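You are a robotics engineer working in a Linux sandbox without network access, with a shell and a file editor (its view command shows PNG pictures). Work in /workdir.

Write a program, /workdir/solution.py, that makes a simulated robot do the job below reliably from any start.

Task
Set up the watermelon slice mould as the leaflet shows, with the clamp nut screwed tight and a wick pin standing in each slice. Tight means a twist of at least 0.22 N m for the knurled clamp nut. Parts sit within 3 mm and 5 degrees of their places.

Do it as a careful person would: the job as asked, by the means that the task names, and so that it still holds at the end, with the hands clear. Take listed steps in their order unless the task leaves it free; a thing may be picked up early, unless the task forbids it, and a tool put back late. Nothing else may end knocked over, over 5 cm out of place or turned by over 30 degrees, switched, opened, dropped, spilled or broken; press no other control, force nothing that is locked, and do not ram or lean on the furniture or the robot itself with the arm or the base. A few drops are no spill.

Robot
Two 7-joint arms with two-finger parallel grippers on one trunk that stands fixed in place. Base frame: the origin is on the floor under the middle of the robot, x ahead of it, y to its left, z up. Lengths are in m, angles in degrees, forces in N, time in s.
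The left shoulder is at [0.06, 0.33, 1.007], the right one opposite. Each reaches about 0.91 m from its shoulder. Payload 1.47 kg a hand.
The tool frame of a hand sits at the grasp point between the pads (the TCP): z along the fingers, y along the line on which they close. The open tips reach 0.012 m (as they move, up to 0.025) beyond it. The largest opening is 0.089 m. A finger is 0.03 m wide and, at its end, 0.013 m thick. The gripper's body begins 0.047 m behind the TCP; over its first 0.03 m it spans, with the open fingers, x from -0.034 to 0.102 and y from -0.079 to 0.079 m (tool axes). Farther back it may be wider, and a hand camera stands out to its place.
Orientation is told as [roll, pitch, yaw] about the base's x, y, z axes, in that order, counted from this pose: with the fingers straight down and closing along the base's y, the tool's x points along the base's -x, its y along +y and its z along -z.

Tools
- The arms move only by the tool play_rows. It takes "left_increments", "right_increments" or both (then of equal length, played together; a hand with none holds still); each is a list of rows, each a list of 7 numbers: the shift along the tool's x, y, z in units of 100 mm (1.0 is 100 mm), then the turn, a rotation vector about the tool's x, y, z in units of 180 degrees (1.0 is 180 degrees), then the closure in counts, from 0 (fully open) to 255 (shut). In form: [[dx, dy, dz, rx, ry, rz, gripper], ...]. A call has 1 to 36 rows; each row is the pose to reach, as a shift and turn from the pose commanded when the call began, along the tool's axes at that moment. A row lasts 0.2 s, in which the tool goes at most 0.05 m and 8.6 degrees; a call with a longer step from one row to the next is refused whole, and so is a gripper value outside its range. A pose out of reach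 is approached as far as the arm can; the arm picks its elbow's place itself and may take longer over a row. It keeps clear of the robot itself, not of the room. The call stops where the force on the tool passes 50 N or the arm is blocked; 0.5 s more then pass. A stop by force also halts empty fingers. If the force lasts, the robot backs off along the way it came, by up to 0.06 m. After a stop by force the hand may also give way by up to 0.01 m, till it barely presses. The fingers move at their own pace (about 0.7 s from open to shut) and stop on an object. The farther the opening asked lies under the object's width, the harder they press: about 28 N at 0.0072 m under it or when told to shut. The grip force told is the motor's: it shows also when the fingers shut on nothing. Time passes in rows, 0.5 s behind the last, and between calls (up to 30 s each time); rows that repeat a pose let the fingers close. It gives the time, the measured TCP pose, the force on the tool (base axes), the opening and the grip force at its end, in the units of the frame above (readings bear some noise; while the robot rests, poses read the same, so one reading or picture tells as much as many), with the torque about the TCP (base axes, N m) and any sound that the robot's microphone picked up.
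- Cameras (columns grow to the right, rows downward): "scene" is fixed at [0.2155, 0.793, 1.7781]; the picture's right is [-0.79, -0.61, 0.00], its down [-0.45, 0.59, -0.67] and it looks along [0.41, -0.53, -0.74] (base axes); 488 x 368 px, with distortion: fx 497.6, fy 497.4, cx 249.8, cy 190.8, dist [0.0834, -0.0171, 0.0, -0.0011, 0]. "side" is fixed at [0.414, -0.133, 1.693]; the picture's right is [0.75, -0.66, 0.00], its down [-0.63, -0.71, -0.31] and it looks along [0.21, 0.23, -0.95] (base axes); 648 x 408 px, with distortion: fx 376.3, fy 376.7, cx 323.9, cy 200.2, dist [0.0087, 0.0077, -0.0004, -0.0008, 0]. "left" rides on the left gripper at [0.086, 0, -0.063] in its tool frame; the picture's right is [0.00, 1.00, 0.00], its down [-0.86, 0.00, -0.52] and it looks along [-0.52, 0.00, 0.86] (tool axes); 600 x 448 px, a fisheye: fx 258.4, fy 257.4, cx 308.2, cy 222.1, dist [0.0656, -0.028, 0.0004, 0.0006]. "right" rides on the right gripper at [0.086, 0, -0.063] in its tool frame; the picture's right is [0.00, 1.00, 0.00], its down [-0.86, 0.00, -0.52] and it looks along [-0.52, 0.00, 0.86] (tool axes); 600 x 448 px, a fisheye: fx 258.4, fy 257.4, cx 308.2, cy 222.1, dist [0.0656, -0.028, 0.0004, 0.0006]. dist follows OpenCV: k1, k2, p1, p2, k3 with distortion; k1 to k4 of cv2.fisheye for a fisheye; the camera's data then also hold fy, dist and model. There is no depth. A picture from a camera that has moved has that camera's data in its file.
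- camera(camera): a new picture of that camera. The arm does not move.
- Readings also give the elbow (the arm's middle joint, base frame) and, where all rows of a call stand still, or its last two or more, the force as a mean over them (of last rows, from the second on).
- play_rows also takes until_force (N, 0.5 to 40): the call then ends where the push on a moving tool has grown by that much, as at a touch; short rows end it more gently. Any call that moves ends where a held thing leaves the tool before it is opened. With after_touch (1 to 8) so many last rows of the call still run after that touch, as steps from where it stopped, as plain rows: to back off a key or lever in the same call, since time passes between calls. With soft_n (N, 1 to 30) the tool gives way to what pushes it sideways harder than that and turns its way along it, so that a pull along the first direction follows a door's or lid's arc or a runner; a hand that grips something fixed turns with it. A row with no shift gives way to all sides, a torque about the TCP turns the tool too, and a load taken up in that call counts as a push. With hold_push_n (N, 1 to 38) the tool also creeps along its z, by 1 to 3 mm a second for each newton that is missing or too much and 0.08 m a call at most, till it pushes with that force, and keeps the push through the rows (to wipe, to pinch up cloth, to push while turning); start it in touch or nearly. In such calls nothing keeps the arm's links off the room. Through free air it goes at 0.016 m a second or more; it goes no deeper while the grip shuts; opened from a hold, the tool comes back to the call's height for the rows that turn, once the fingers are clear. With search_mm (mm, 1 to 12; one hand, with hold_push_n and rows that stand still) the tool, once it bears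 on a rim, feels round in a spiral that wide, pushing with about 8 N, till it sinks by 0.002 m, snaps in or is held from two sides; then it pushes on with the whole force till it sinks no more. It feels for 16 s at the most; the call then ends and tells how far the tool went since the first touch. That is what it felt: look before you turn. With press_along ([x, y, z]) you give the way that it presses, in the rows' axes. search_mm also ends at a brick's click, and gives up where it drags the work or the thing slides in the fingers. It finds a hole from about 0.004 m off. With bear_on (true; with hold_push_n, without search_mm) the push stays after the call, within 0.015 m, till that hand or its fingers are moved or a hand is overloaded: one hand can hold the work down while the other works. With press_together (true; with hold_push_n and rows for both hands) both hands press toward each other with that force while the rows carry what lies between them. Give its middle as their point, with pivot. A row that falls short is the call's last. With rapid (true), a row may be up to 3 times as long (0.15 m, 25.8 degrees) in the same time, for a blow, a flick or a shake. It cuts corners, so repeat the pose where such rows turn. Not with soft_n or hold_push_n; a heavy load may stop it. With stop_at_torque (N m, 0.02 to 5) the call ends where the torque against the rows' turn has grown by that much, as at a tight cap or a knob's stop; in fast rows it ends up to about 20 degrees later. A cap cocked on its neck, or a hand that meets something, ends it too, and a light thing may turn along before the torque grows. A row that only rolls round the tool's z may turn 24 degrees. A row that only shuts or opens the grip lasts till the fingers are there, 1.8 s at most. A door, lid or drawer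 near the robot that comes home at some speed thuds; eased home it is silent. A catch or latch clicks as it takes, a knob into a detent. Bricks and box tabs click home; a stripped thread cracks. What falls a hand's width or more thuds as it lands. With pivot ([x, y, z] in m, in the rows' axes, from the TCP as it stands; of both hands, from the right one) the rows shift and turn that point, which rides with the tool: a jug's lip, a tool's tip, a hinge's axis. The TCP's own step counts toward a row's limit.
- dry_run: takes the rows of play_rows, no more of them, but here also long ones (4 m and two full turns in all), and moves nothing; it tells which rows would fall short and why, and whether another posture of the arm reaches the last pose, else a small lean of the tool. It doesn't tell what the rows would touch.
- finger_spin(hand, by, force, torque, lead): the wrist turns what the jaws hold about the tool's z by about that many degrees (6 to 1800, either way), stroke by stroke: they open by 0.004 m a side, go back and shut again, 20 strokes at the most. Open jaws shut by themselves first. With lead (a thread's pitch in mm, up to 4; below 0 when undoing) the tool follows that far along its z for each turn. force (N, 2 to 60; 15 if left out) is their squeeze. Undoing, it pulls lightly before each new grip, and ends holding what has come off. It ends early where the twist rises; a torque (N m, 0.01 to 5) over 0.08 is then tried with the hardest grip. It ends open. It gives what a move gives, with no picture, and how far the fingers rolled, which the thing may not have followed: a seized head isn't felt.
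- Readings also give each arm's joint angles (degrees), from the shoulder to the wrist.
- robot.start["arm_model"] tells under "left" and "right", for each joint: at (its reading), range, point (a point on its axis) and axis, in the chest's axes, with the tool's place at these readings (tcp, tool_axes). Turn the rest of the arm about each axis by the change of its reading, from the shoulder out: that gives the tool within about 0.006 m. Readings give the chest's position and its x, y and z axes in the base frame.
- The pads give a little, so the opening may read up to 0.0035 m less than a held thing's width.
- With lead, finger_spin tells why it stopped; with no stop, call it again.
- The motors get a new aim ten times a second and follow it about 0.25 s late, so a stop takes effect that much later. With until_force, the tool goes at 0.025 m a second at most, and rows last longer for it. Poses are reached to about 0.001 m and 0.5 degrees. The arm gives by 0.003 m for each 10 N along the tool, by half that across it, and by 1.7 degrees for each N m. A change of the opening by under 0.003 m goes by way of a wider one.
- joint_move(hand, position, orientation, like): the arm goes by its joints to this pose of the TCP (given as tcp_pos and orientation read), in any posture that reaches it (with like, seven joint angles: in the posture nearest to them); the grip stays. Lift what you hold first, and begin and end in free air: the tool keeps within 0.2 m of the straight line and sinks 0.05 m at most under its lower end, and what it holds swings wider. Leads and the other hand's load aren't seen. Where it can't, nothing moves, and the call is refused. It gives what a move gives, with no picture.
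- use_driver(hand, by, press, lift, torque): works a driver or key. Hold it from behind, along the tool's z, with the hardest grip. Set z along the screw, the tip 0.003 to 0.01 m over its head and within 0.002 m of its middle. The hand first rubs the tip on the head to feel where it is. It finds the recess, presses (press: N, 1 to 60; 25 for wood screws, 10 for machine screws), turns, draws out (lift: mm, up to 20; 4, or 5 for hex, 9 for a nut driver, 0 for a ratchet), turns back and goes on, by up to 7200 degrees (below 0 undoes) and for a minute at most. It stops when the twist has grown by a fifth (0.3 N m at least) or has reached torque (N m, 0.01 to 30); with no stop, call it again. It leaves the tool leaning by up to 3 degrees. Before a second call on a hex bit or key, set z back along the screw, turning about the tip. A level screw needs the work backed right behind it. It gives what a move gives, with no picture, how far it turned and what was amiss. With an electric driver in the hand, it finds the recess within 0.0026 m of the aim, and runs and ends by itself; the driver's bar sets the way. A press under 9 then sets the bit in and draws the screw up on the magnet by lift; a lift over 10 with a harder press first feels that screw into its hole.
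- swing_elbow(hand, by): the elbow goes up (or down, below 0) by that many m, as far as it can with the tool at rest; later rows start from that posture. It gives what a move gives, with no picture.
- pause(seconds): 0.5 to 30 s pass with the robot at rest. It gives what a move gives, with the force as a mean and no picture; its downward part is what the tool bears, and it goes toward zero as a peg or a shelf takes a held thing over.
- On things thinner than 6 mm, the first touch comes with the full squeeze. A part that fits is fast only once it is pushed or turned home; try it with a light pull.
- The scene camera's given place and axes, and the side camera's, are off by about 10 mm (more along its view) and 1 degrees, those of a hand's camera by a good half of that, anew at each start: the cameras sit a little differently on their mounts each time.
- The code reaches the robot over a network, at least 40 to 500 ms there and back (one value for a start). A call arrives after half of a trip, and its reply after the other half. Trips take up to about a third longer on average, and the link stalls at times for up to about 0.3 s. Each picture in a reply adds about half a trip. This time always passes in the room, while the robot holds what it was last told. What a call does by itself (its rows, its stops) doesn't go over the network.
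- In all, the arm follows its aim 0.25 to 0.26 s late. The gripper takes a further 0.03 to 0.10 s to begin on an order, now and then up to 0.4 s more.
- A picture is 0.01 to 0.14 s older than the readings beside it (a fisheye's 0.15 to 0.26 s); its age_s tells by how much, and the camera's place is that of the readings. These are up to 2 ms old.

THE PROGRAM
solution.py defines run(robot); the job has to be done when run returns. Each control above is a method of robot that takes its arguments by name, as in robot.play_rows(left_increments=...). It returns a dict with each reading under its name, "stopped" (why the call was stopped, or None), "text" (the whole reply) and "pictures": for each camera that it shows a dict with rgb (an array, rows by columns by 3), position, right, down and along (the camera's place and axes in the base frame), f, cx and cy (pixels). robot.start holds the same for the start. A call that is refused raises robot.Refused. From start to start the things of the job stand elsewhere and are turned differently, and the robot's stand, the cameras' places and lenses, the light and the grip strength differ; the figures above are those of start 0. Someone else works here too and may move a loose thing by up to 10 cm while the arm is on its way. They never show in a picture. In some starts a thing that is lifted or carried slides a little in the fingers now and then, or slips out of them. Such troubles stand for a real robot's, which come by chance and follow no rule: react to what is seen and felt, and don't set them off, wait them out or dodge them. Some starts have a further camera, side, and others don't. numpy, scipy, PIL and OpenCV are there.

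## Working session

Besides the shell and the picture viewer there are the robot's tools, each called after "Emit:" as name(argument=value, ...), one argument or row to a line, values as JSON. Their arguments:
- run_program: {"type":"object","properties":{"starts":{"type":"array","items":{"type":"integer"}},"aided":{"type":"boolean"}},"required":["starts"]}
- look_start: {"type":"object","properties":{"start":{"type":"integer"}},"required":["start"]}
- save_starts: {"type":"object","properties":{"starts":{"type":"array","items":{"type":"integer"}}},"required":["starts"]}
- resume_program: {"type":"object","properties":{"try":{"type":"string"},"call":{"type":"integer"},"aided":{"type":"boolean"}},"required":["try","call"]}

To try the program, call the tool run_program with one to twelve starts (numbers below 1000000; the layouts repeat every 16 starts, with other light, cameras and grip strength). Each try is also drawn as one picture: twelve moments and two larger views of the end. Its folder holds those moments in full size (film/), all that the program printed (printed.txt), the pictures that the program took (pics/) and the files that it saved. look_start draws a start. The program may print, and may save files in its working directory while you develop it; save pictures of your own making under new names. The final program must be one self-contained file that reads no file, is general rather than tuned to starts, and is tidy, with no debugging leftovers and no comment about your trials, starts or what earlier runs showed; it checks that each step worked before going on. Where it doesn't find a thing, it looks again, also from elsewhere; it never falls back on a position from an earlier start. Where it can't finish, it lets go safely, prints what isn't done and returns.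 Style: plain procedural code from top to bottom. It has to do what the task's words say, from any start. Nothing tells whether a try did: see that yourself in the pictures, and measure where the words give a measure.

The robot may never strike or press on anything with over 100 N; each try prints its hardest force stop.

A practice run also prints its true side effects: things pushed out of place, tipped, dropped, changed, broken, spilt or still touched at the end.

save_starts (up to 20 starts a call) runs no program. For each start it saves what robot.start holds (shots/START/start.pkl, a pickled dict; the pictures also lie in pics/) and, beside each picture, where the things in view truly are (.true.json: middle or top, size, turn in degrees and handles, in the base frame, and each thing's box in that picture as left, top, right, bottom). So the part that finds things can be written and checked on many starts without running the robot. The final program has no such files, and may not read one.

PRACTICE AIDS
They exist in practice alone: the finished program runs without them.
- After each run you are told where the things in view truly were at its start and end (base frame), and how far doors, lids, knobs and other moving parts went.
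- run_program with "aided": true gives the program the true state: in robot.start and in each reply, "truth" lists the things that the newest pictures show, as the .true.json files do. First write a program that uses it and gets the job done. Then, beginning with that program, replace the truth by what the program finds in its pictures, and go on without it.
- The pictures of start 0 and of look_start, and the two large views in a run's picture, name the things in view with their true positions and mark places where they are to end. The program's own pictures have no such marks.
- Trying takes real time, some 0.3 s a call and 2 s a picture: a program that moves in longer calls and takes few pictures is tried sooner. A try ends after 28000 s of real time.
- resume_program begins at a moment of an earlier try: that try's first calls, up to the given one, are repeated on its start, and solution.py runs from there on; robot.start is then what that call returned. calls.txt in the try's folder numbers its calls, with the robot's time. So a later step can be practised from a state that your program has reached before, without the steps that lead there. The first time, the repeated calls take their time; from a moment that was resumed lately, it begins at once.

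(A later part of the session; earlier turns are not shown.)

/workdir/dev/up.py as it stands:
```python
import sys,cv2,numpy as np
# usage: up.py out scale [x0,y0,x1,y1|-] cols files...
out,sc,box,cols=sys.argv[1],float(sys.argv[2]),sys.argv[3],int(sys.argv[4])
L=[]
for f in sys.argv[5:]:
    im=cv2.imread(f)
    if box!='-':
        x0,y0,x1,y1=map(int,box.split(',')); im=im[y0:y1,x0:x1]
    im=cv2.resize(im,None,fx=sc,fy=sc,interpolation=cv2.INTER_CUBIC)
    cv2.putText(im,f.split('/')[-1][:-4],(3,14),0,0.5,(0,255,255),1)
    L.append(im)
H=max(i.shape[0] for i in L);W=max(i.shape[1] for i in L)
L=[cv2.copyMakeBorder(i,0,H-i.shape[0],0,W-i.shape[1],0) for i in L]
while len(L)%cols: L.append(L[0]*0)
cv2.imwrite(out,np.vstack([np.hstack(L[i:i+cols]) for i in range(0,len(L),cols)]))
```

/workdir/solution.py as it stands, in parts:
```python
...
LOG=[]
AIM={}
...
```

```bash
cd /workdir; cat > dev/m1.py <<'EOF'
import math, pickle
import numpy as np, cv2
from scipy.spatial.transform import Rotation as Rot
np.set_printoptions(precision=4,suppress=True,linewidth=200)
R0=np.diag([-1.,1.,-1.])
SIDE={'left':1,'right':-1}
S={}; LOG=[]; AIM={}; GRIP={}; NOW={}
def rot(a): return Rot.from_euler('xyz',a,degrees=True).as_matrix()@R0
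def azimuth(h,p): return math.degrees(math.atan2(p[1]-0.33*SIDE[h],p[0]-0.06))
def unwrap(h,p,a):
    az=azimuth(h,p); return np.array([a[0],a[1],az+(a[2]-az)%360],float)
def measured(h):
    p=np.array(NOW[h+'_tcp_pos']); return p,unwrap(h,p,NOW[h+'_orientation'])
def stretch(h,p,a):
    w=np.array(p)-0.2468*rot(a)[:,2]-[0.06,0.33*SIDE[h],1.007]
    return math.hypot(math.hypot(w[0],w[1])-0.076,w[2])
def note(r,tag=''):
    NOW.update(r); LOG.append((tag,dict(r))); return r
def init(robot):
    S['robot']=robot; note(robot.start,'start')
    for h in SIDE:
        AIM[h]=measured(h); GRIP[h]=counts(NOW[h+'_grip_width'])
def counts(w): return float(np.clip(255*(1-w/0.0887),0,255))
def extra(r):
    return [l for l in r['text'].split('\n') if not l.startswith(('left_','right_','time','chest','left joints','right joints'))]
def move(h,*way,width=None,step=0.04,settle=0,tag='move',**kw):
    if width is not None: GRIP[h]=counts(width)
    p0,a0=AIM[h]; poses=[]
    for p,a in way:
        p=np.array(p,float); a=a0 if a is None else unwrap(h,p,a)
        n=max(1,math.ceil(max(np.linalg.norm(p-p0)/step,np.abs(a-a0).sum()/8.4)-1e-6))
        poses+=[(p0+(p-p0)*k/n,a0+(a-a0)*k/n) for k in range(1,n+1)]; p0,a0=p,a
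    poses+=[(p0,a0)]*(settle if poses else max(1,settle))
    while poses:
        p0,a0=AIM[h]; Ra=rot(a0); n=0
        while n<min(36,len(poses)) and np.abs(poses[n][1]-a0).sum()<170: n+=1
        rows=[[float(x) for x in (*(Ra.T@(p-p0)*10),*(Rot.from_matrix(Ra.T@rot(a)).as_rotvec()/np.pi),GRIP[h])] for p,a in poses[:n]]
        r=note(S['robot'].play_rows(**{h+'_increments':rows},**kw),tag)
        if r['stopped'] or 'reach' in r['text'] or 'hold_push_n' in kw:
            AIM[h]=measured(h); break
        AIM[h]=poses[n-1]; poses=poses[n:]
    return r
def jmove(h,p,a):
    sg=SIDE[h]; az=azimuth(h,p); a=unwrap(h,p,a)
    like=[-sg*az,35,0,85,0,55,sg*(a[2]-az-180)]
    r=note(S['robot'].joint_move(hand=h,position=[float(x) for x in p],orientation=[float(a[0]),float(a[1]),float((a[2]+180)%360-180)],like=[float(x) for x in like]),'jmove')
    AIM[h]=(np.array(p,float),a); return r
def pause(t=0.5): return note(S['robot'].pause(seconds=t),'pause')
def show(h,s=''):
    q,b=measured(h); p,a=AIM[h]
    print(s,'t',NOW['time'],q,b.round(1),'err',((q-p)*1000).round(1),'F',NOW[h+'_contact_force'],'M',NOW[h+'_moment'],'w',NOW[h+'_grip_width'],NOW[h+'_finger_force'],extra(S['last']) if 0 else extra(NOW))
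def snap(c,tag=''):
    r=S['robot'].camera(camera=c); t=NOW['text']; note(r,'snap '+tag); NOW['text']=t
    return r['pictures'][c]
def dump(): pickle.dump(LOG,open('log.pkl','wb'))
def truth(name): return [t for t in NOW['truth'] if name in t['name']]
def near(name,p):
    T=truth(name); return min(T,key=lambda t:np.linalg.norm(np.array(t['centre'])[:2]-np.array(p)[:2])) if T else None
def tshow(name,h):
    p,a=measured(h); R=rot(a); t=near(name,p)
    if t: print('    truth',name,t['centre'],'yaw',t['yaw'],'tilt',t['tilt'],'in tool',(R.T@(np.array(t['centre'])-p)*1000).round(1))
UP=np.array([0,0,1.])
EOF
cat > dev/e5.py <<'EOF'
def run(robot):
    init(robot)
    try: job()
    finally: dump()
def job():
    D=sorted([t['centre'] for t in truth('divider')],key=lambda c:c[1])
    pan=np.array([D[0][0]-0.02,D[0][1]-0.125,0.754]); print(pan)
    h='left'
    jmove('right',[0.45,-0.3,1.0],[0,0,180])
    jmove(h,[0.55,0.3,0.98],[0,0,180])
    snap('scene'); c=truth('core')[0]; p=np.array(c['centre'])
    move(h,(p+[0,0,0.075],[0,10,180]),settle=2); snap(h,'core'); snap('scene'); c=truth('core')[0]; p=np.array(c['centre']); print(c)
    yaw=150+(c['yaw']-150)%60
    a=[0,10,yaw]
    move(h,(p+[0,0,0.065],a),settle=2,width=0.055); snap(h,'core2'); tshow('core',h)
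    move(h,(p+[0,0,0.018],a),settle=2,step=0.02); show(h,'at core'); snap(h,'core3'); tshow('core',h)
    move(h,width=0.0); show(h,'shut'); snap(h,'core shut'); tshow('core',h)
    move(h,(p+[0,0,0.08],a),settle=1); show(h,'lift'); snap(h,'core lift'); tshow('core',h)
    move(h,(pan+[0,0,0.016+0.018+0.05],[0,10,180]),settle=3); show(h,'hover'); snap(h,'core hover'); tshow('core',h)
    r=move(h,(pan+[0,0,0.016+0.018-0.003],None),step=0.003,until_force=4); show(h,'down'); snap(h,'core down'); tshow('core',h)
EOF
cat dev/m1.py dev/e5.py > solution.py
```

```text
(no output)
```

Emit:
run_program(
  starts=[0],
  aided=true,
)

```text
start 0: the program ran to its end; ended at 29 s after 18 calls; force stops 0; side effects: mould core is still touched; picture: runs/008_start0/film.png
truly, at the start (base frame, m): grooved mould core middle [0.609, 0.356, 0.755], turned 53.0 degrees; mould divider middle [0.705, 0.385, 0.763], turned 0.0 degrees; mould divider middle [0.705, 0.349, 0.763], turned 0.0 degrees; mould divider middle [0.705, 0.313, 0.763], turned 0.0 degrees; mould divider middle [0.705, 0.277, 0.763], turned 0.0 degrees; mould divider middle [0.705, 0.241, 0.763], turned 0.0 degrees; mould divider middle [0.705, 0.205, 0.763], turned 0.0 degrees; wick pin middle [0.634, -0.081, 0.769], turned 0.0 degrees; wick pin middle [0.636, -0.136, 0.769], turned 0.0 degrees; wick pin middle [0.635, -0.189, 0.769], turned 0.0 degrees; wick pin middle [0.695, -0.079, 0.769], turned 0.0 degrees; wick pin middle [0.695, -0.134, 0.769], turned 0.0 degrees; wick pin middle [0.694, -0.19, 0.769], turned 0.0 degrees; knurled clamp nut middle [0.842, -0.103, 0.758], turned 138.0 degrees
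truly, at the end (base frame, m): grooved mould core middle [0.685, 0.08, 0.798], turned 59.0 degrees; mould divider middle [0.705, 0.385, 0.763], turned 0.0 degrees; mould divider middle [0.705, 0.349, 0.763], turned 0.0 degrees; mould divider middle [0.705, 0.313, 0.763], turned 0.0 degrees; mould divider middle [0.705, 0.277, 0.763], turned 0.0 degrees; mould divider middle [0.705, 0.241, 0.763], turned 0.0 degrees; mould divider middle [0.705, 0.205, 0.763], turned 0.0 degrees; wick pin middle [0.634, -0.081, 0.769], turned 0.0 degrees; wick pin middle [0.636, -0.136, 0.769], turned 0.0 degrees; wick pin middle [0.635, -0.189, 0.769], turned 0.0 degrees; wick pin middle [0.695, -0.079, 0.769], turned 0.0 degrees; wick pin middle [0.695, -0.134, 0.769], turned 0.0 degrees; wick pin middle [0.694, -0.19, 0.769], turned 0.0 degrees; knurled clamp nut middle [0.842, -0.103, 0.758], turned 138.0 degrees; slice mould pan middle [0.685, 0.08, 0.768], turned -90.0 degrees; mould board middle [0.735, 0.08, 0.743], turned -90.0 degrees
[0.685 0.08  0.754]
{'name': 'grooved mould core', 'centre': [0.609, 0.356, 0.755], 'size': [0.034, 0.034, 0.032], 'yaw': 53.0, 'tilt': 0, 'foot_top_z': [0.739, 0.771]}
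    truth core [0.609, 0.356, 0.755] yaw 53.0 tilt 0 in tool [-11.3  -0.5  64.3]
at core t 16.1 [0.6092 0.3556 0.7733] [ -0.1  10.1 173.2] err [ 0.2 -0.4  0.3] F [0.4, -0.6, -0.3] M [-0.01, -0.01, -0.01] w 0.0548 0.0 []
    truth core [0.609, 0.356, 0.755] yaw 53.0 tilt 0 in tool [-3.5 -0.3 18. ]
shut t 18.7 [0.6092 0.3555 0.7734] [ -0.1  10.1 173.2] err [ 0.2 -0.5  0.4] F [0.1, 0.3, -0.2] M [0.01, -0.01, 0.0] w 0.034 27.8 []
    truth core [0.609, 0.356, 0.755] yaw 53.0 tilt 0 in tool [-3.5 -0.4 18.1]
lift t 20.8 [0.609  0.356  0.8353] [ -0.1  10.  173.2] err [0.  0.  0.3] F [-0.4, -0.1, -0.9] M [-0.03, 0.01, 0.01] w 0.034 27.4 []
    truth core [0.609, 0.356, 0.817] yaw 53.0 tilt 0 in tool [-3.2  0.  18. ]
hover t 24.5 [0.6842 0.0807 0.8387] [  0.1  10.3 180. ] err [-0.8  0.7  0.7] F [-0.4, 0.0, -1.2] M [0.02, 0.01, 0.0] w 0.034 28.0 []
    truth core [0.684, 0.081, 0.82] yaw 59.0 tilt 0 in tool [-3.5 -0.3 18.4]
down t 27.9 [0.6853 0.0801 0.8163] [  0.1  10.3 180. ] err [0. 0. 0.] F [0.3, -0.3, 0.4] M [0.03, -0.01, 0.02] w 0.034 27.5 ["stopped in row 9 (left hand): the force on the tool changed by as much as was asked; the commanded pose now lies on the row's line, as far along as the tool got"]
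    truth core [0.685, 0.08, 0.798] yaw 59.0 tilt 0 in tool [-3.6  0.1 18. ]
```

```bash
cd /workdir; ls runs/008_start0/pics; cat runs/008_start0/calls.txt; python3 dev/up.py v/a.png 1 - 3 $(ls runs/008_start0/pics/*left.png | tail -7)
```

```text
000_left.json
000_left.png
000_right.json
000_right.png
000_scene.json
000_scene.png
000_side.json
000_side.png
004_scene.json
004_scene.png
006_left.json
006_left.png
007_scene.json
007_scene.png
009_left.json
009_left.png
011_left.json
011_left.png
014_left.json
014_left.png
016_left.json
016_left.png
019_left.json
019_left.png
021_left.json
021_left.png
1 3.9 s joint_move
2 7.9 s joint_move
3 8.3 s camera
4 10.8 s play_rows
5 11.2 s camera
6 11.8 s camera
7 13.5 s play_rows
8 13.9 s camera
9 16.1 s play_rows
10 16.5 s camera
11 18.7 s play_rows
12 19.1 s camera
13 20.8 s play_rows
14 21.2 s camera
15 24.5 s play_rows
16 24.9 s camera
17 27.9 s play_rows
18 28.3 s camera
```

View /workdir/v/a.png

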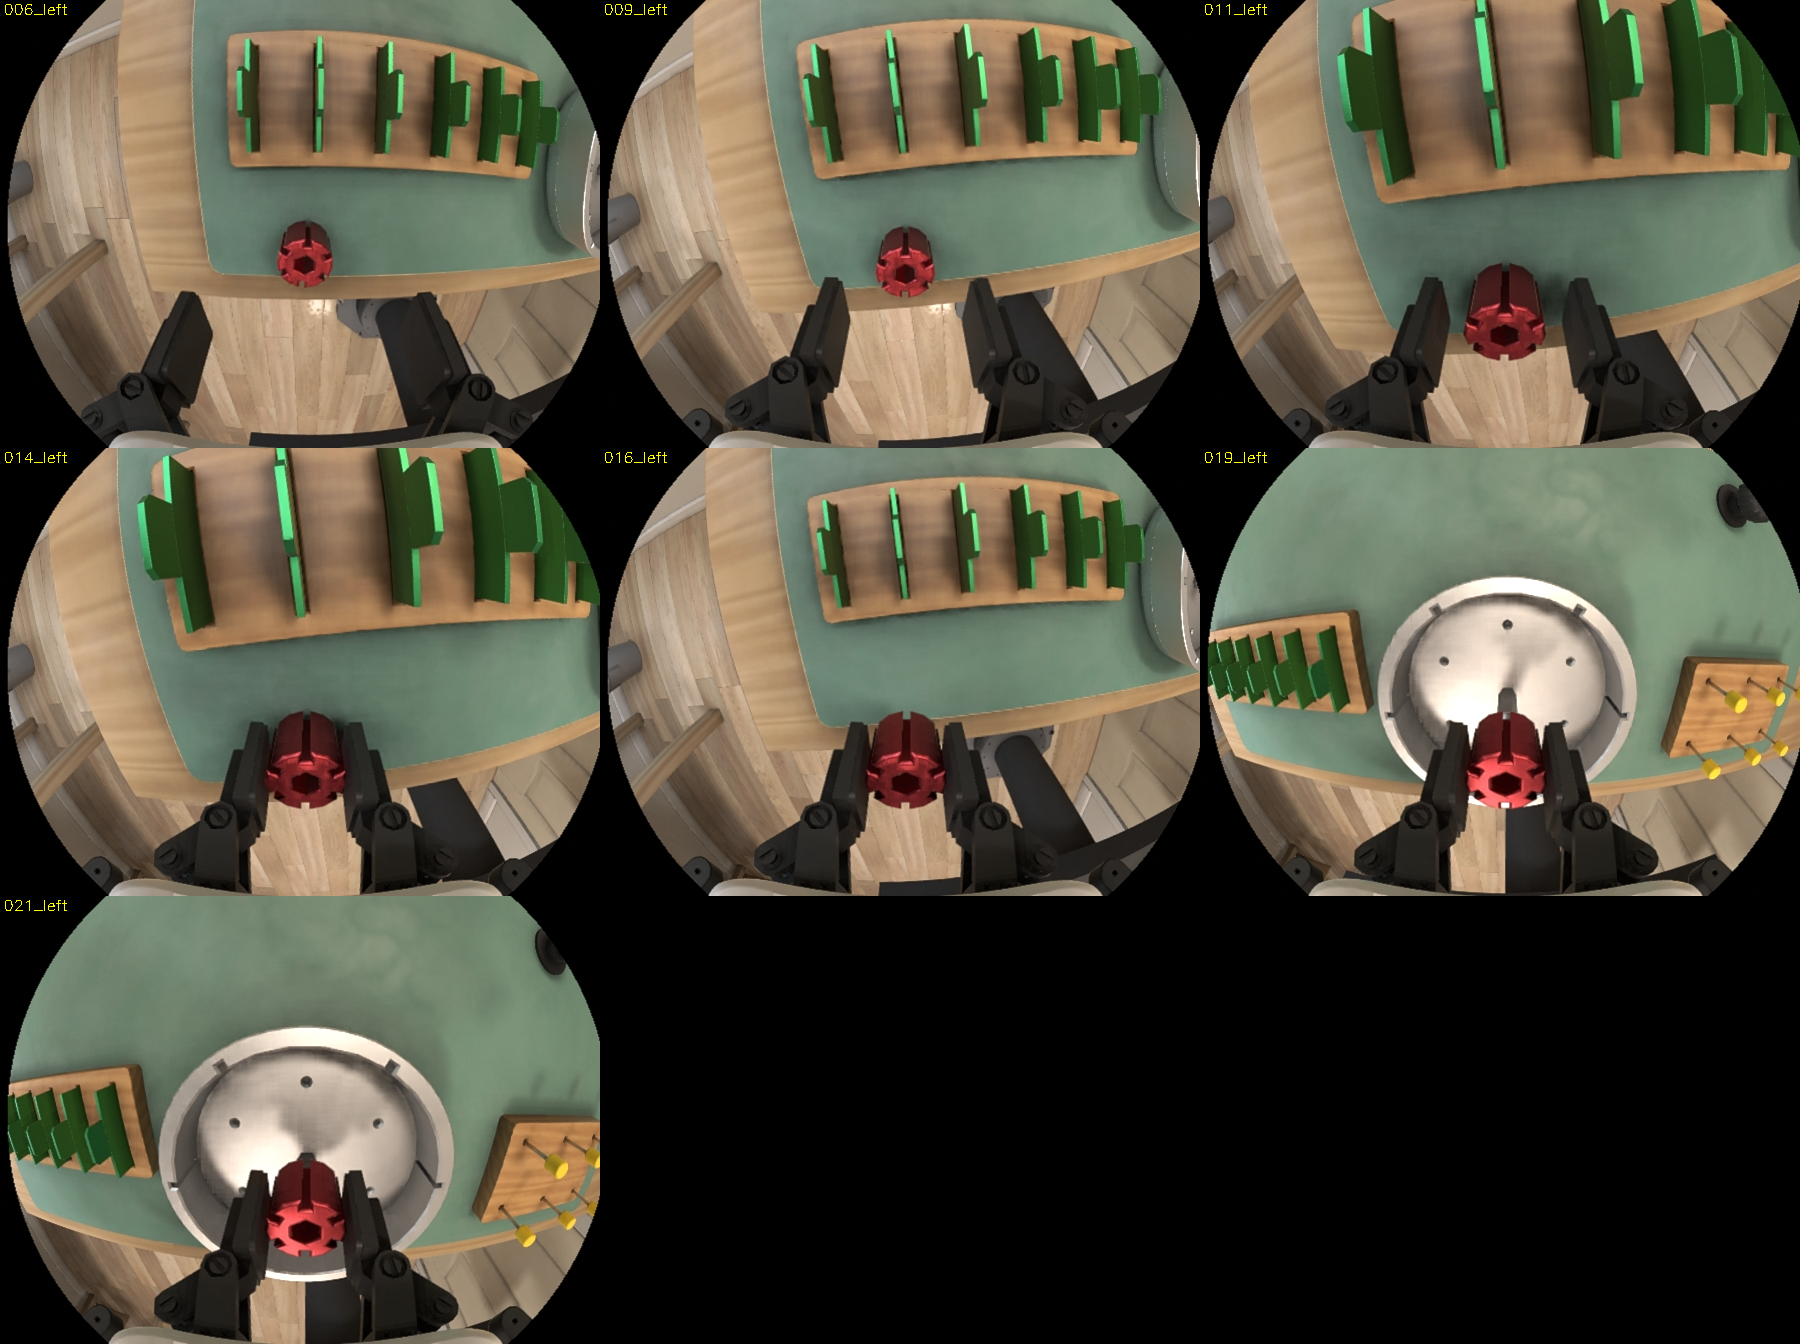

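```bash
cd /workdir; cat > dev/e6.py <<'EOF'
def run(robot):
    init(robot)
    try: job()
    finally: dump()
def job():
    pan=np.array([0.685,0.08,0.754]); h='left'; GRIP[h]=255.
    print([t for t in NOW['truth'] if 'pan' in t['name'] or 'board' in t['name']])
    move(h,(pan+[0,0,0.016+0.018+0.033],[0,10,180]),(pan+[0,0,0.016+0.018+0.033],[0,10,151]),settle=2); show(h,'turned'); tshow('core',h)
    r=move(h,(pan+[0,0,0.016+0.018-0.003],None),step=0.003,until_force=4); show(h,'down'); snap(h,'core down'); tshow('core',h)
    move(h,width=0.045); show(h,'open'); tshow('core',h)
    move(h,(AIM[h][0]+[0,0,0.06],None),settle=1); snap(h,'core left'); tshow('core',h)
    for k,(th,psi) in enumerate([(330,150),(30,210),(90,270)]):
        d=np.array([pan[0]+0.02,pan[1]+0.125+0.036*k,0.763]); a=[0,10,180]
        off=np.array([0,0,0.023])
        move(h,(d+off+[0,0,0.07],a),width=0.02,settle=2); snap(h,'div pre'); tshow('divider',h)
        move(h,(d+off,a),settle=2,step=0.02); show(h,'at div'); snap(h,'div at')
        move(h,width=0.0); show(h,'shut'); snap(h,'div shut'); tshow('divider',h)
        move(h,(d+off+[0,0,0.07],a),settle=1,step=0.02); show(h,'lift'); snap(h,'div lift'); tshow('divider',h)
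        t=pan+[0.0425*math.cos(math.radians(th)),0.0425*math.sin(math.radians(th)),0.024]
        move(h,(t+off+[0,0,0.06],[0,10,psi]),(t+off+[0,0,0.04],None),settle=3); show(h,'hover'); snap(h,'div hover'); tshow('divider',h)
        move(h,(t+off-[0,0,0.003],None),step=0.003,until_force=4); show(h,'down'); snap(h,'div down'); tshow('divider',h)
        if AIM[h][0][2]>t[2]+off[2]+0.003: return
        move(h,width=0.012); show(h,'open'); tshow('divider',h)
        move(h,(AIM[h][0]+[0,0,0.06],None),settle=1); snap(h,'div left'); tshow('divider',h)
EOF
cat dev/m1.py dev/e6.py > solution.py
```

```text
(no output)
```

Emit:
resume_program(
  try="008_start0",
  call=18,
  aided=true,
)

```text
start 0: the program ran to its end; ended at 104 s after 51 calls; force stops 0; side effects: none; picture: runs/009_start0/film.png
truly, at the start (base frame, m): grooved mould core middle [0.609, 0.356, 0.755], turned 53.0 degrees; mould divider middle [0.705, 0.385, 0.763], turned 0.0 degrees; mould divider middle [0.705, 0.349, 0.763], turned 0.0 degrees; mould divider middle [0.705, 0.313, 0.763], turned 0.0 degrees; mould divider middle [0.705, 0.277, 0.763], turned 0.0 degrees; mould divider middle [0.705, 0.241, 0.763], turned 0.0 degrees; mould divider middle [0.705, 0.205, 0.763], turned 0.0 degrees; wick pin middle [0.634, -0.081, 0.769], turned 0.0 degrees; wick pin middle [0.636, -0.136, 0.769], turned 0.0 degrees; wick pin middle [0.635, -0.189, 0.769], turned 0.0 degrees; wick pin middle [0.695, -0.079, 0.769], turned 0.0 degrees; wick pin middle [0.695, -0.134, 0.769], turned 0.0 degrees; wick pin middle [0.694, -0.19, 0.769], turned 0.0 degrees; knurled clamp nut middle [0.842, -0.103, 0.758], turned 138.0 degrees
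truly, at the end (base frame, m): grooved mould core middle [0.685, 0.08, 0.77], turned 30.0 degrees; mould divider middle [0.705, 0.385, 0.763], turned 0.0 degrees; mould divider middle [0.705, 0.349, 0.763], turned 0.0 degrees; mould divider middle [0.705, 0.313, 0.763], turned 0.0 degrees; mould divider middle [0.685, 0.122, 0.778], turned 90.0 degrees; mould divider middle [0.722, 0.101, 0.778], turned 30.0 degrees; mould divider middle [0.721, 0.059, 0.778], turned -30.0 degrees; wick pin middle [0.634, -0.081, 0.769], turned 0.0 degrees; wick pin middle [0.636, -0.136, 0.769], turned 0.0 degrees; wick pin middle [0.635, -0.189, 0.769], turned 0.0 degrees; wick pin middle [0.694, -0.079, 0.769], turned 0.0 degrees; wick pin middle [0.695, -0.134, 0.769], turned 0.0 degrees; wick pin middle [0.694, -0.19, 0.769], turned 0.0 degrees; knurled clamp nut middle [0.842, -0.103, 0.758], turned 138.0 degrees; slice mould pan middle [0.685, 0.08, 0.768], turned -90.0 degrees; mould board middle [0.735, 0.08, 0.743], turned -90.0 degrees
0.0 tilt 0 in tool [-4.1 -0.5 23.7]
lift t 68.7 [0.7056 0.2414 0.8568] [ -0.3  10.  179.8] err [0.6 0.4 0.8] F [0.8, -0.9, 0.2] M [0.02, 0.03, -0.01] w 0.0023 24.4 []
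    truth divider [0.705, 0.242, 0.833] yaw 0.0 tilt 0 in tool [-4.7 -0.5 23.3]
hover t 71.8 [0.7223 0.1018 0.8417] [ -0.3   9.9 210.1] err [0.5 0.5 0.7] F [0.1, 0.6, -0.1] M [-0.02, 0.03, 0.01] w 0.0023 24.5 []
    truth divider [0.722, 0.102, 0.817] yaw 30.0 tilt 0 in tool [-4.4 -0.2 24.3]
down t 76.5 [0.7218 0.1013 0.8022] [ -0.3  10.  210.1] err [0. 0. 0.] F [-0.8, 0.3, 0.3] M [0.0, 0.0, -0.03] w 0.0023 24.8 ["stopped in row 15 (left hand): the force on the tool changed by as much as was asked; the commanded pose now lies on the row's line, as far along as the tool got"]
    truth divider [0.722, 0.101, 0.778] yaw 30.0 tilt 0 in tool [-4.2  0.5 23.8]
open t 78.6 [0.7219 0.1012 0.8022] [ -0.3   9.9 210.1] err [ 0.1 -0.1  0. ] F [0.0, -0.5, -0.1] M [0.0, -0.02, 0.01] w 0.012 0.0 []
    truth divider [0.722, 0.101, 0.778] yaw 30.0 tilt 0 in tool [-4.2  0.3 23.8]
    truth divider [0.722, 0.101, 0.778] yaw 30.0 tilt 0 in tool [-14.4   1.6  82.8]
    truth divider [0.705, 0.277, 0.763] yaw 0.0 tilt 0 in tool [-16.5  -0.5  90.6]
at div t 85.8 [0.7054 0.2766 0.7851] [  0.    9.8 179.9] err [ 0.4 -0.4 -0.9] F [0.3, -0.2, -0.4] M [-0.01, -0.04, -0.04] w 0.02 0.0 []
shut t 88.0 [0.7054 0.2766 0.7852] [  0.    9.8 179.9] err [ 0.4 -0.4 -0.8] F [-0.4, -0.5, -0.4] M [-0.02, -0.02, 0.01] w 0.0021 24.5 []
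    truth divider [0.705, 0.277, 0.763] yaw 0.0 tilt 0 in tool [-4.2 -0.4 21.8]
lift t 90.4 [0.7047 0.2766 0.8556] [  0.   10.  179.9] err [-0.3 -0.4 -0.4] F [0.1, -0.1, 0.5] M [0.0, -0.01, -0.05] w 0.0021 24.3 []
    truth divider [0.704, 0.277, 0.833] yaw 0.0 tilt 0 in tool [-4.6 -0.4 22.1]
hover t 94.9 [0.685  0.1221 0.8413] [  0.1  10.  269.7] err [ 0.  -0.4  0.3] F [0.4, 0.4, 0.7] M [0.01, 0.0, 0.05] w 0.0021 24.5 []
    truth divider [0.685, 0.122, 0.819] yaw 90.0 tilt 0 in tool [-4.  -0.  21.9]
down t 99.4 [0.685  0.1227 0.8002] [  0.1   9.9 269.7] err [0.  0.2 2.2] F [-1.0, 0.3, 2.9] M [-0.03, 0.04, -0.01] w 0.0021 24.9 []
    truth divider [0.685, 0.122, 0.778] yaw 90.0 tilt 0 in tool [-4.5 -0.  21.7]
open t 101.5 [0.6855 0.1226 0.7983] [  0.1   9.9 269.7] err [0.5 0.1 0.3] F [-0.2, -0.6, -1.1] M [0.03, 0.02, -0.04] w 0.012 0.1 []
    truth divider [0.685, 0.122, 0.778] yaw 90.0 tilt 0 in tool [-4.1 -0.5 19.9]
    truth divider [0.685, 0.122, 0.778] yaw 90.0 tilt 0 in tool [-14.8  -1.4  79.7]
```

```bash
cd /workdir; head -30 runs/009_start0/printed.txt; F=($(ls runs/009_start0/pics/*left.png)); echo ${#F[@]}; python3 dev/up.py v/a.png 1 - 3 ${F[@]: -16:9};  python3 dev/up.py v/b.png 1 - 3 ${F[@]: -6}
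```

```text
[{'name': 'slice mould pan', 'centre': [0.685, 0.08, 0.768], 'size': [0.156, 0.154, 0.058], 'yaw': -90.0, 'tilt': 0, 'foot_top_z': [0.739, 0.797]}, {'name': 'mould board', 'centre': [0.735, 0.08, 0.743], 'size': [0.7, 0.31, 0.027], 'yaw': -90.0, 'tilt': 0, 'foot_top_z': [0.73, 0.757]}]
turned t 30.2 [0.6852 0.08   0.8222] [  0.2  10.  150.9] err [0.2 0.  1.2] F [0.2, -0.9, -1.3] M [-0.04, -0.01, 0.02] w 0.0338 27.6 []
    truth core [0.685, 0.08, 0.804] yaw 30.0 tilt 0 in tool [-3.3  0.  17.9]
down t 33.5 [0.6853 0.0797 0.7883] [  0.   10.1 150.9] err [ 0.3 -0.3  3.3] F [-0.2, -0.2, 3.5] M [0.11, 0.04, 0.01] w 0.0338 27.9 []
    truth core [0.685, 0.08, 0.77] yaw 30.0 tilt 0 in tool [-3.6 -0.1 17.9]
open t 35.3 [0.6846 0.0803 0.785 ] [  0.   10.1 150.9] err [-0.4  0.3  0. ] F [0.5, -0.3, 1.3] M [0.02, 0.01, -0.01] w 0.0457 0.2 []
    truth core [0.685, 0.08, 0.77] yaw 30.0 tilt 0 in tool [-2.1  0.1 14.9]
    truth core [0.685, 0.08, 0.77] yaw 30.0 tilt 0 in tool [-13.3   0.3  74.1]
    truth divider [0.705, 0.205, 0.763] yaw 0.0 tilt 0 in tool [-16.5  -1.   92. ]
at div t 42.5 [0.7058 0.2046 0.7865] [  0.3  10.1 179.8] err [ 0.8 -0.4  0.5] F [0.3, 0.6, 0.7] M [-0.01, -0.04, -0.02] w 0.0203 0.1 []
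shut t 44.7 [0.7057 0.2047 0.7864] [  0.2  10.1 179.8] err [ 0.7 -0.3  0.4] F [0.3, 0.3, -0.2] M [0.02, 0.0, -0.01] w 0.0026 24.6 []
    truth divider [0.705, 0.205, 0.763] yaw 0.0 tilt 0 in tool [-4.8 -0.4 22.9]
lift t 47.1 [0.7051 0.2051 0.8566] [  0.3  10.1 179.8] err [0.1 0.1 0.6] F [0.4, 0.4, -0.5] M [0.02, -0.01, 0.0] w 0.0026 24.5 []
    truth divider [0.704, 0.205, 0.833] yaw 0.0 tilt 0 in tool [-5.2 -0.  23. ]
hover t 50.2 [0.721  0.0583 0.841 ] [  0.2  10.3 150. ] err [-0.8 -0.4 -0. ] F [0.2, 0.2, 0.4] M [-0.01, 0.01, 0.0] w 0.0026 24.3 []
    truth divider [0.72, 0.059, 0.818] yaw -30.0 tilt 0 in tool [-5.3 -0.2 22.4]
down t 54.8 [0.7214 0.0583 0.8015] [  0.2  10.3 150. ] err [0. 0. 0.] F [0.5, 0.1, 0.2] M [0.06, 0.02, -0.01] w 0.0026 24.9 ["stopped in row 15 (left hand): the force on the tool changed by as much as was asked; the commanded pose now lies on the row's line, as far along as the tool got"]
    truth divider [0.721, 0.059, 0.778] yaw -30.0 tilt 0 in tool [-4.9 -0.5 23. ]
open t 56.7 [0.7213 0.0583 0.8014] [  0.2  10.3 150. ] err [-0.1  0.  -0.1] F [-0.5, 0.5, -0.1] M [-0.01, 0.02, -0.02] w 0.0121 0.2 []
    truth divider [0.721, 0.059, 0.778] yaw -30.0 tilt 2 in tool [-4.8 -0.5 22.9]
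    truth divider [0.721, 0.059, 0.778] yaw -30.0 tilt 2 in tool [-15.9  -0.8  82.2]
    truth divider [0.705, 0.241, 0.763] yaw 0.0 tilt 0 in tool [-17.4   1.4  93.2]
at div t 64.1 [0.7049 0.2424 0.787 ] [ -0.3  10.1 179.8] err [-0.1  1.4  1. ] F [1.2, -0.9, 0.6] M [0.02, 0.02, -0.06] w 0.0198 0.1 []
shut t 66.2 [0.7049 0.2415 0.7871] [ -0.1  10.1 179.9] err [-0.1  0.5  1.1] F [0.7, -2.3, -0.2] M [-0.07, -0.05, 0.09] w 0.0023 24.7 []
    truth divider [0.705, 0.242, 0.763] yaw 0.0 tilt 0 in tool [-4.1 -0.5 23.7]
lift t 68.7 [0.7056 0.2414 0.8568] [ -0.3  10.  179.8] err [0.6 0.4 0.8] F [0.8, -0.9, 0.2] M [0.02, 0.03, -0.01] w 0.0023 24.4 []
    truth divider [0.705, 0.242, 0.833] yaw 0.0 tilt 0 in tool [-4.7 -0.5 23.3]
hover t 71.8 [0.7223 0.1018 0.8417] [ -0.3   9.9 210.1] err [0.5 0.5 0.7] F [0.1, 0.6, -0.1] M [-0.02, 0.03, 0.01] w 0.0023 24.5 []
    truth divider [0.722, 0.102, 0.817] yaw 30.0 tilt 0 in tool [-4.4 -0.2 24.3]
down t 76.5 [0.7218 0.1013 0.8022] [ -0.3  10.  210.1] err [0. 0. 0.] F [-0.8, 0.3, 0.3] M [0.0, 0.0, -0.03] w 0.0023 24.8 ["stopped in row 15 (left hand): the force on the tool changed by as much as was asked; the commanded pose now lies on the row's line, as far along as the tool got"]
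24
```

View /workdir/v/a.png

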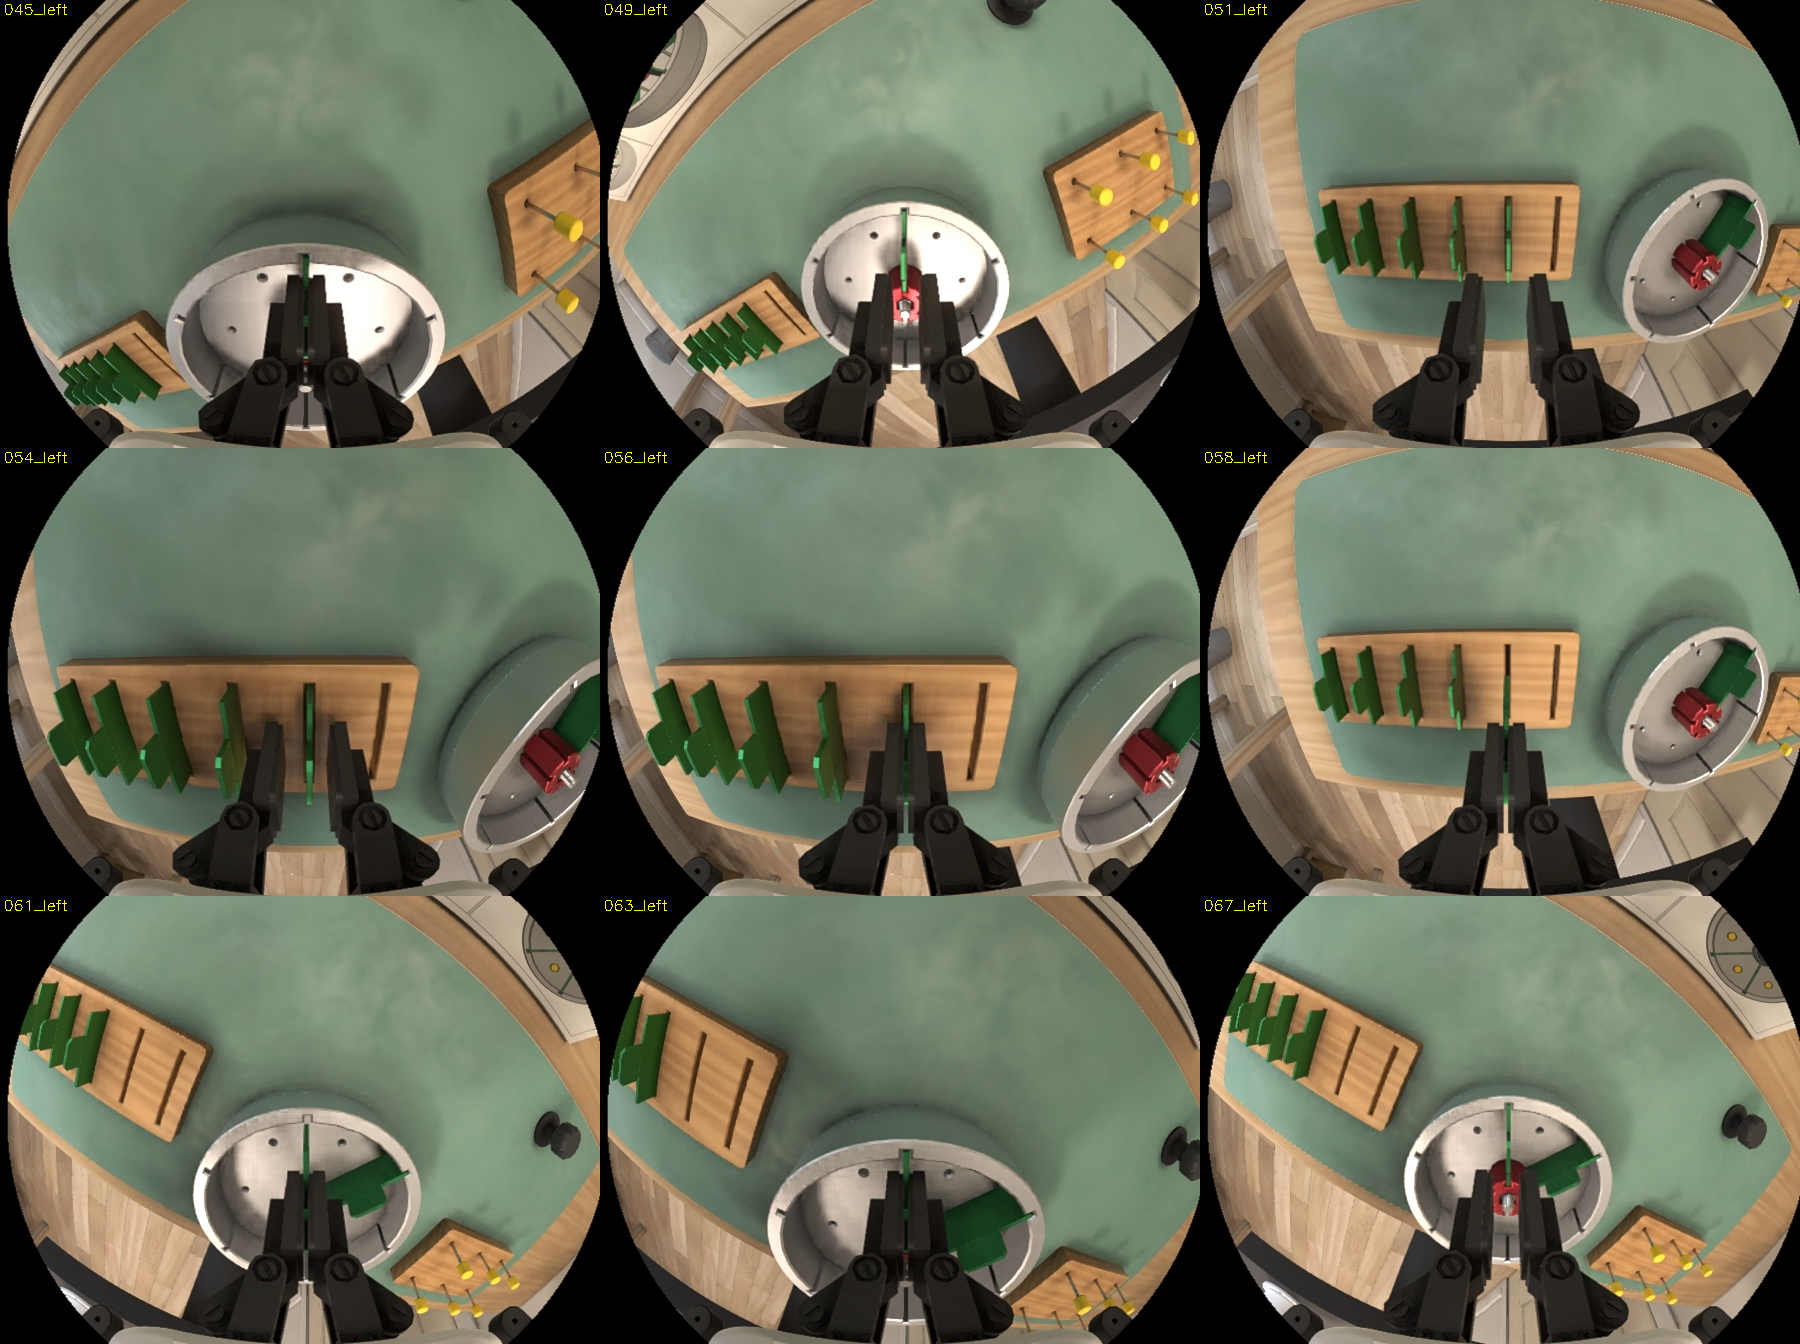

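```bash
cd /workdir; cat > dev/e7.py <<'EOF'
def run(robot):
    init(robot)
    try: job()
    finally: dump()
def job():
    pan=np.array([0.685,0.08,0.754]); h='left'
    for k,(th,psi,ex,ey) in enumerate([(150,150,0.0012,0),(210,210,-0.0012,0),(270,90,0,0.0013)]):
        d=np.array([pan[0]+0.02,pan[1]+0.125+0.036*(k+3),0.763]); a=[0,10,180]
        off=np.array([0,0,0.023])
        move(h,(d+off+[0,0,0.07],a),width=0.02,settle=2)
        move(h,(d+off,a),settle=2,step=0.02); show(h,'at div')
        move(h,width=0.0); show(h,'shut'); tshow('divider',h)
        c,s=math.cos(math.radians(th)),math.sin(math.radians(th))
        t=pan+[(0.0425+ex)*c-ey*s,(0.0425+ex)*s+ey*c,0.024]
        move(h,(d+off+[0,0,0.075],a),(t+off+[0,0,0.06],[0,10,psi]),(t+off+[0,0,0.036],None),settle=3); show(h,'hover'); tshow('divider',h)
        move(h,(t+off-[0,0,0.003],None),step=0.003,until_force=4); show(h,'down'); tshow('divider',h)
        if AIM[h][0][2]>t[2]+off[2]+0.003:
            snap(h,'blocked')
            t=pan+[0.0425*c,0.0425*s,0.024]
            move(h,(AIM[h][0]+[0,0,0.004],None),(t+off+[0,0,0.036],None),settle=3); show(h,'hover'); tshow('divider',h)
            move(h,(t+off-[0,0,0.003],None),step=0.003,until_force=4); show(h,'down'); tshow('divider',h)
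            if AIM[h][0][2]>t[2]+off[2]+0.003: return
        move(h,width=0.012); show(h,'open'); tshow('divider',h)
        move(h,(AIM[h][0]+[0,0,0.06],None),settle=1); snap(h,'div left'); tshow('divider',h)
    move(h,([0.58,0.35,0.95],[0,0,180]))
    h='right'; n=np.array([0.842,-0.103,0.739]); a=[0,30,195]
    move(h,([0.6,-0.2,0.95],[0,10,190]),(n+[0,0,0.11],a),width=0.05,settle=2); snap(h,'nut pre'); tshow('nut',h)
    off=np.array([0,0,0.029])-0.010*rot(a)[:,2]
    move(h,(n+off,a),settle=2,step=0.02); show(h,'at nut'); snap(h,'nut at')
    move(h,width=0.0); show(h,'shut'); snap(h,'nut shut'); tshow('nut',h)
    t=np.array([pan[0],pan[1],0.797]); a2=[0,30,215]; off2=np.array([0,0,0.029])-0.010*rot(a2)[:,2]
    move(h,(n+off+[0,0,0.085],a),(t+off2+[0,0,0.03],a2),(t+off2+[0,0,0.010],a2),settle=3); show(h,'hover'); snap(h,'nut hover'); tshow('nut',h)
    move(h,(t+off2-[0,0,0.012],None),step=0.002,until_force=3); show(h,'down'); snap(h,'nut down'); tshow('nut',h)
EOF
cat dev/m1.py dev/e7.py > solution.py; tail -3 runs/009_start0/calls.txt
```

```text
67 101.5 s play_rows
68 103.0 s play_rows
69 103.5 s camera
```

Emit:
resume_program(
  try="009_start0",
  call=69,
  aided=true,
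)

```text
start 0: the program ran to its end; ended at 174 s after 35 calls; force stops 0; side effects: mould knob is still touched; picture: runs/010_start0/film.png
truly, at the start (base frame, m): grooved mould core middle [0.609, 0.356, 0.755], turned 53.0 degrees; mould divider middle [0.705, 0.385, 0.763], turned 0.0 degrees; mould divider middle [0.705, 0.349, 0.763], turned 0.0 degrees; mould divider middle [0.705, 0.313, 0.763], turned 0.0 degrees; mould divider middle [0.705, 0.277, 0.763], turned 0.0 degrees; mould divider middle [0.705, 0.241, 0.763], turned 0.0 degrees; mould divider middle [0.705, 0.205, 0.763], turned 0.0 degrees; wick pin middle [0.634, -0.081, 0.769], turned 0.0 degrees; wick pin middle [0.636, -0.136, 0.769], turned 0.0 degrees; wick pin middle [0.635, -0.189, 0.769], turned 0.0 degrees; wick pin middle [0.695, -0.079, 0.769], turned 0.0 degrees; wick pin middle [0.695, -0.134, 0.769], turned 0.0 degrees; wick pin middle [0.694, -0.19, 0.769], turned 0.0 degrees; knurled clamp nut middle [0.842, -0.103, 0.758], turned 138.0 degrees
truly, at the end (base frame, m): grooved mould core middle [0.685, 0.08, 0.77], turned 31.0 degrees; mould divider middle [0.685, 0.037, 0.778], turned -90.0 degrees; mould divider middle [0.648, 0.059, 0.778], turned 30.0 degrees; mould divider middle [0.648, 0.101, 0.778], turned -30.0 degrees; mould divider middle [0.685, 0.123, 0.778], turned 90.0 degrees; mould divider middle [0.721, 0.102, 0.778], turned 30.0 degrees; mould divider middle [0.721, 0.059, 0.778], turned -30.0 degrees; wick pin middle [0.634, -0.081, 0.769], turned 0.0 degrees; wick pin middle [0.636, -0.136, 0.769], turned 0.0 degrees; wick pin middle [0.635, -0.189, 0.769], turned 0.0 degrees; wick pin middle [0.694, -0.079, 0.769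], turned 0.0 degrees; wick pin middle [0.695, -0.134, 0.769], turned 0.0 degrees; wick pin middle [0.694, -0.19, 0.769], turned 0.0 degrees; knurled clamp nut middle [0.685, 0.08, 0.812], turned 158.0 degrees; slice mould pan middle [0.685, 0.08, 0.768], turned -90.0 degrees; mould board middle [0.735, 0.08, 0.743], turned -90.0 degrees
.7] err [-0.3  0.6 -0.5] F [0.6, 0.8, 0.0] M [0.0, -0.03, -0.02] w 0.0119 0.1 []
    truth divider [0.649, 0.059, 0.778] yaw 30.0 tilt 0 in tool [-3.7  0.9 19.2]
    truth divider [0.649, 0.059, 0.778] yaw 30.0 tilt 0 in tool [-14.3   1.2  78.9]
at div t 141.1 [0.7046 0.3861 0.7852] [  0.    9.9 180. ] err [-0.4  1.1 -0.8] F [-0.8, 0.5, -0.9] M [0.02, 0.01, -0.02] w 0.0204 0.0 []
shut t 142.4 [0.7048 0.3858 0.7855] [  0.    9.9 180. ] err [-0.2  0.8 -0.5] F [-0.3, -0.6, -0.2] M [-0.01, 0.02, 0.01] w 0.0023 24.4 []
    truth divider [0.705, 0.386, 0.763] yaw 0.0 tilt 0 in tool [-3.7 -0.2 22.2]
hover t 146.7 [0.686  0.0381 0.8366] [-0.1 10.2 89.8] err [-0.3  0.6 -0.4] F [0.5, 0.8, -0.3] M [0.01, -0.01, 0.0] w 0.0023 24.7 []
    truth divider [0.686, 0.038, 0.814] yaw -90.0 tilt 1 in tool [-3.9  0.  22.3]
down t 150.4 [0.6853 0.0376 0.8009] [-0.1 10.2 89.8] err [0. 0. 0.] F [0.1, 0.5, 0.5] M [-0.02, -0.01, 0.02] w 0.0023 24.4 ["stopped in row 13 (left hand): the force on the tool changed by as much as was asked; the commanded pose now lies on the row's line, as far along as the tool got"]
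    truth divider [0.685, 0.037, 0.778] yaw -90.0 tilt 1 in tool [-3.5  0.3 22.6]
open t 151.7 [0.6853 0.0376 0.8009] [-0.1 10.2 89.8] err [0. 0. 0.] F [0.3, -0.4, 0.0] M [0.01, 0.02, 0.04] w 0.012 0.1 []
    truth divider [0.685, 0.037, 0.778] yaw -90.0 tilt 0 in tool [-3.5  0.3 22.6]
    truth divider [0.685, 0.037, 0.778] yaw -90.0 tilt 0 in tool [-14.5   1.2  82.2]
    truth nut [0.842, -0.103, 0.758] yaw 138.0 tilt 0 in tool [-46.1   0.9  79. ]
at nut t 163.4 [ 0.8377 -0.1043  0.7773] [  0.2  29.9 195.1] err [ 0.5 -0.   0.6] F [-0.7, -0.3, 0.3] M [0.01, 0.01, -0.01] w 0.0499 0.2 []
shut t 165.5 [ 0.8377 -0.1043  0.7774] [  0.2  29.9 195.1] err [ 0.5 -0.   0.7] F [-0.5, -0.1, -0.4] M [-0.02, -0.02, -0.02] w 0.0314 28.1 []
    truth nut [0.842, -0.103, 0.758] yaw 138.0 tilt 0 in tool [-5.8 -0.2 19.1]
hover t 169.6 [0.6811 0.0776 0.8453] [  0.   30.2 215.1] err [0.2 0.5 0.6] F [-0.7, -0.4, -0.1] M [-0.01, -0.04, -0.03] w 0.0314 28.0 []
    truth nut [0.685, 0.08, 0.826] yaw 158.0 tilt 0 in tool [-5.8  0.3 19. ]
down t 172.9 [0.6809 0.0772 0.8317] [  0.   30.2 215.1] err [0. 0. 0.] F [-0.8, -1.0, 0.7] M [0.0, 0.01, 0.02] w 0.0314 28.0 ["stopped in row 9 (right hand): the force on the tool changed by as much as was asked; the commanded pose now lies on the row's line, as far along as the tool got"]
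    truth nut [0.685, 0.08, 0.812] yaw 158.0 tilt 0 in tool [-5.6  0.1 19.5]
```

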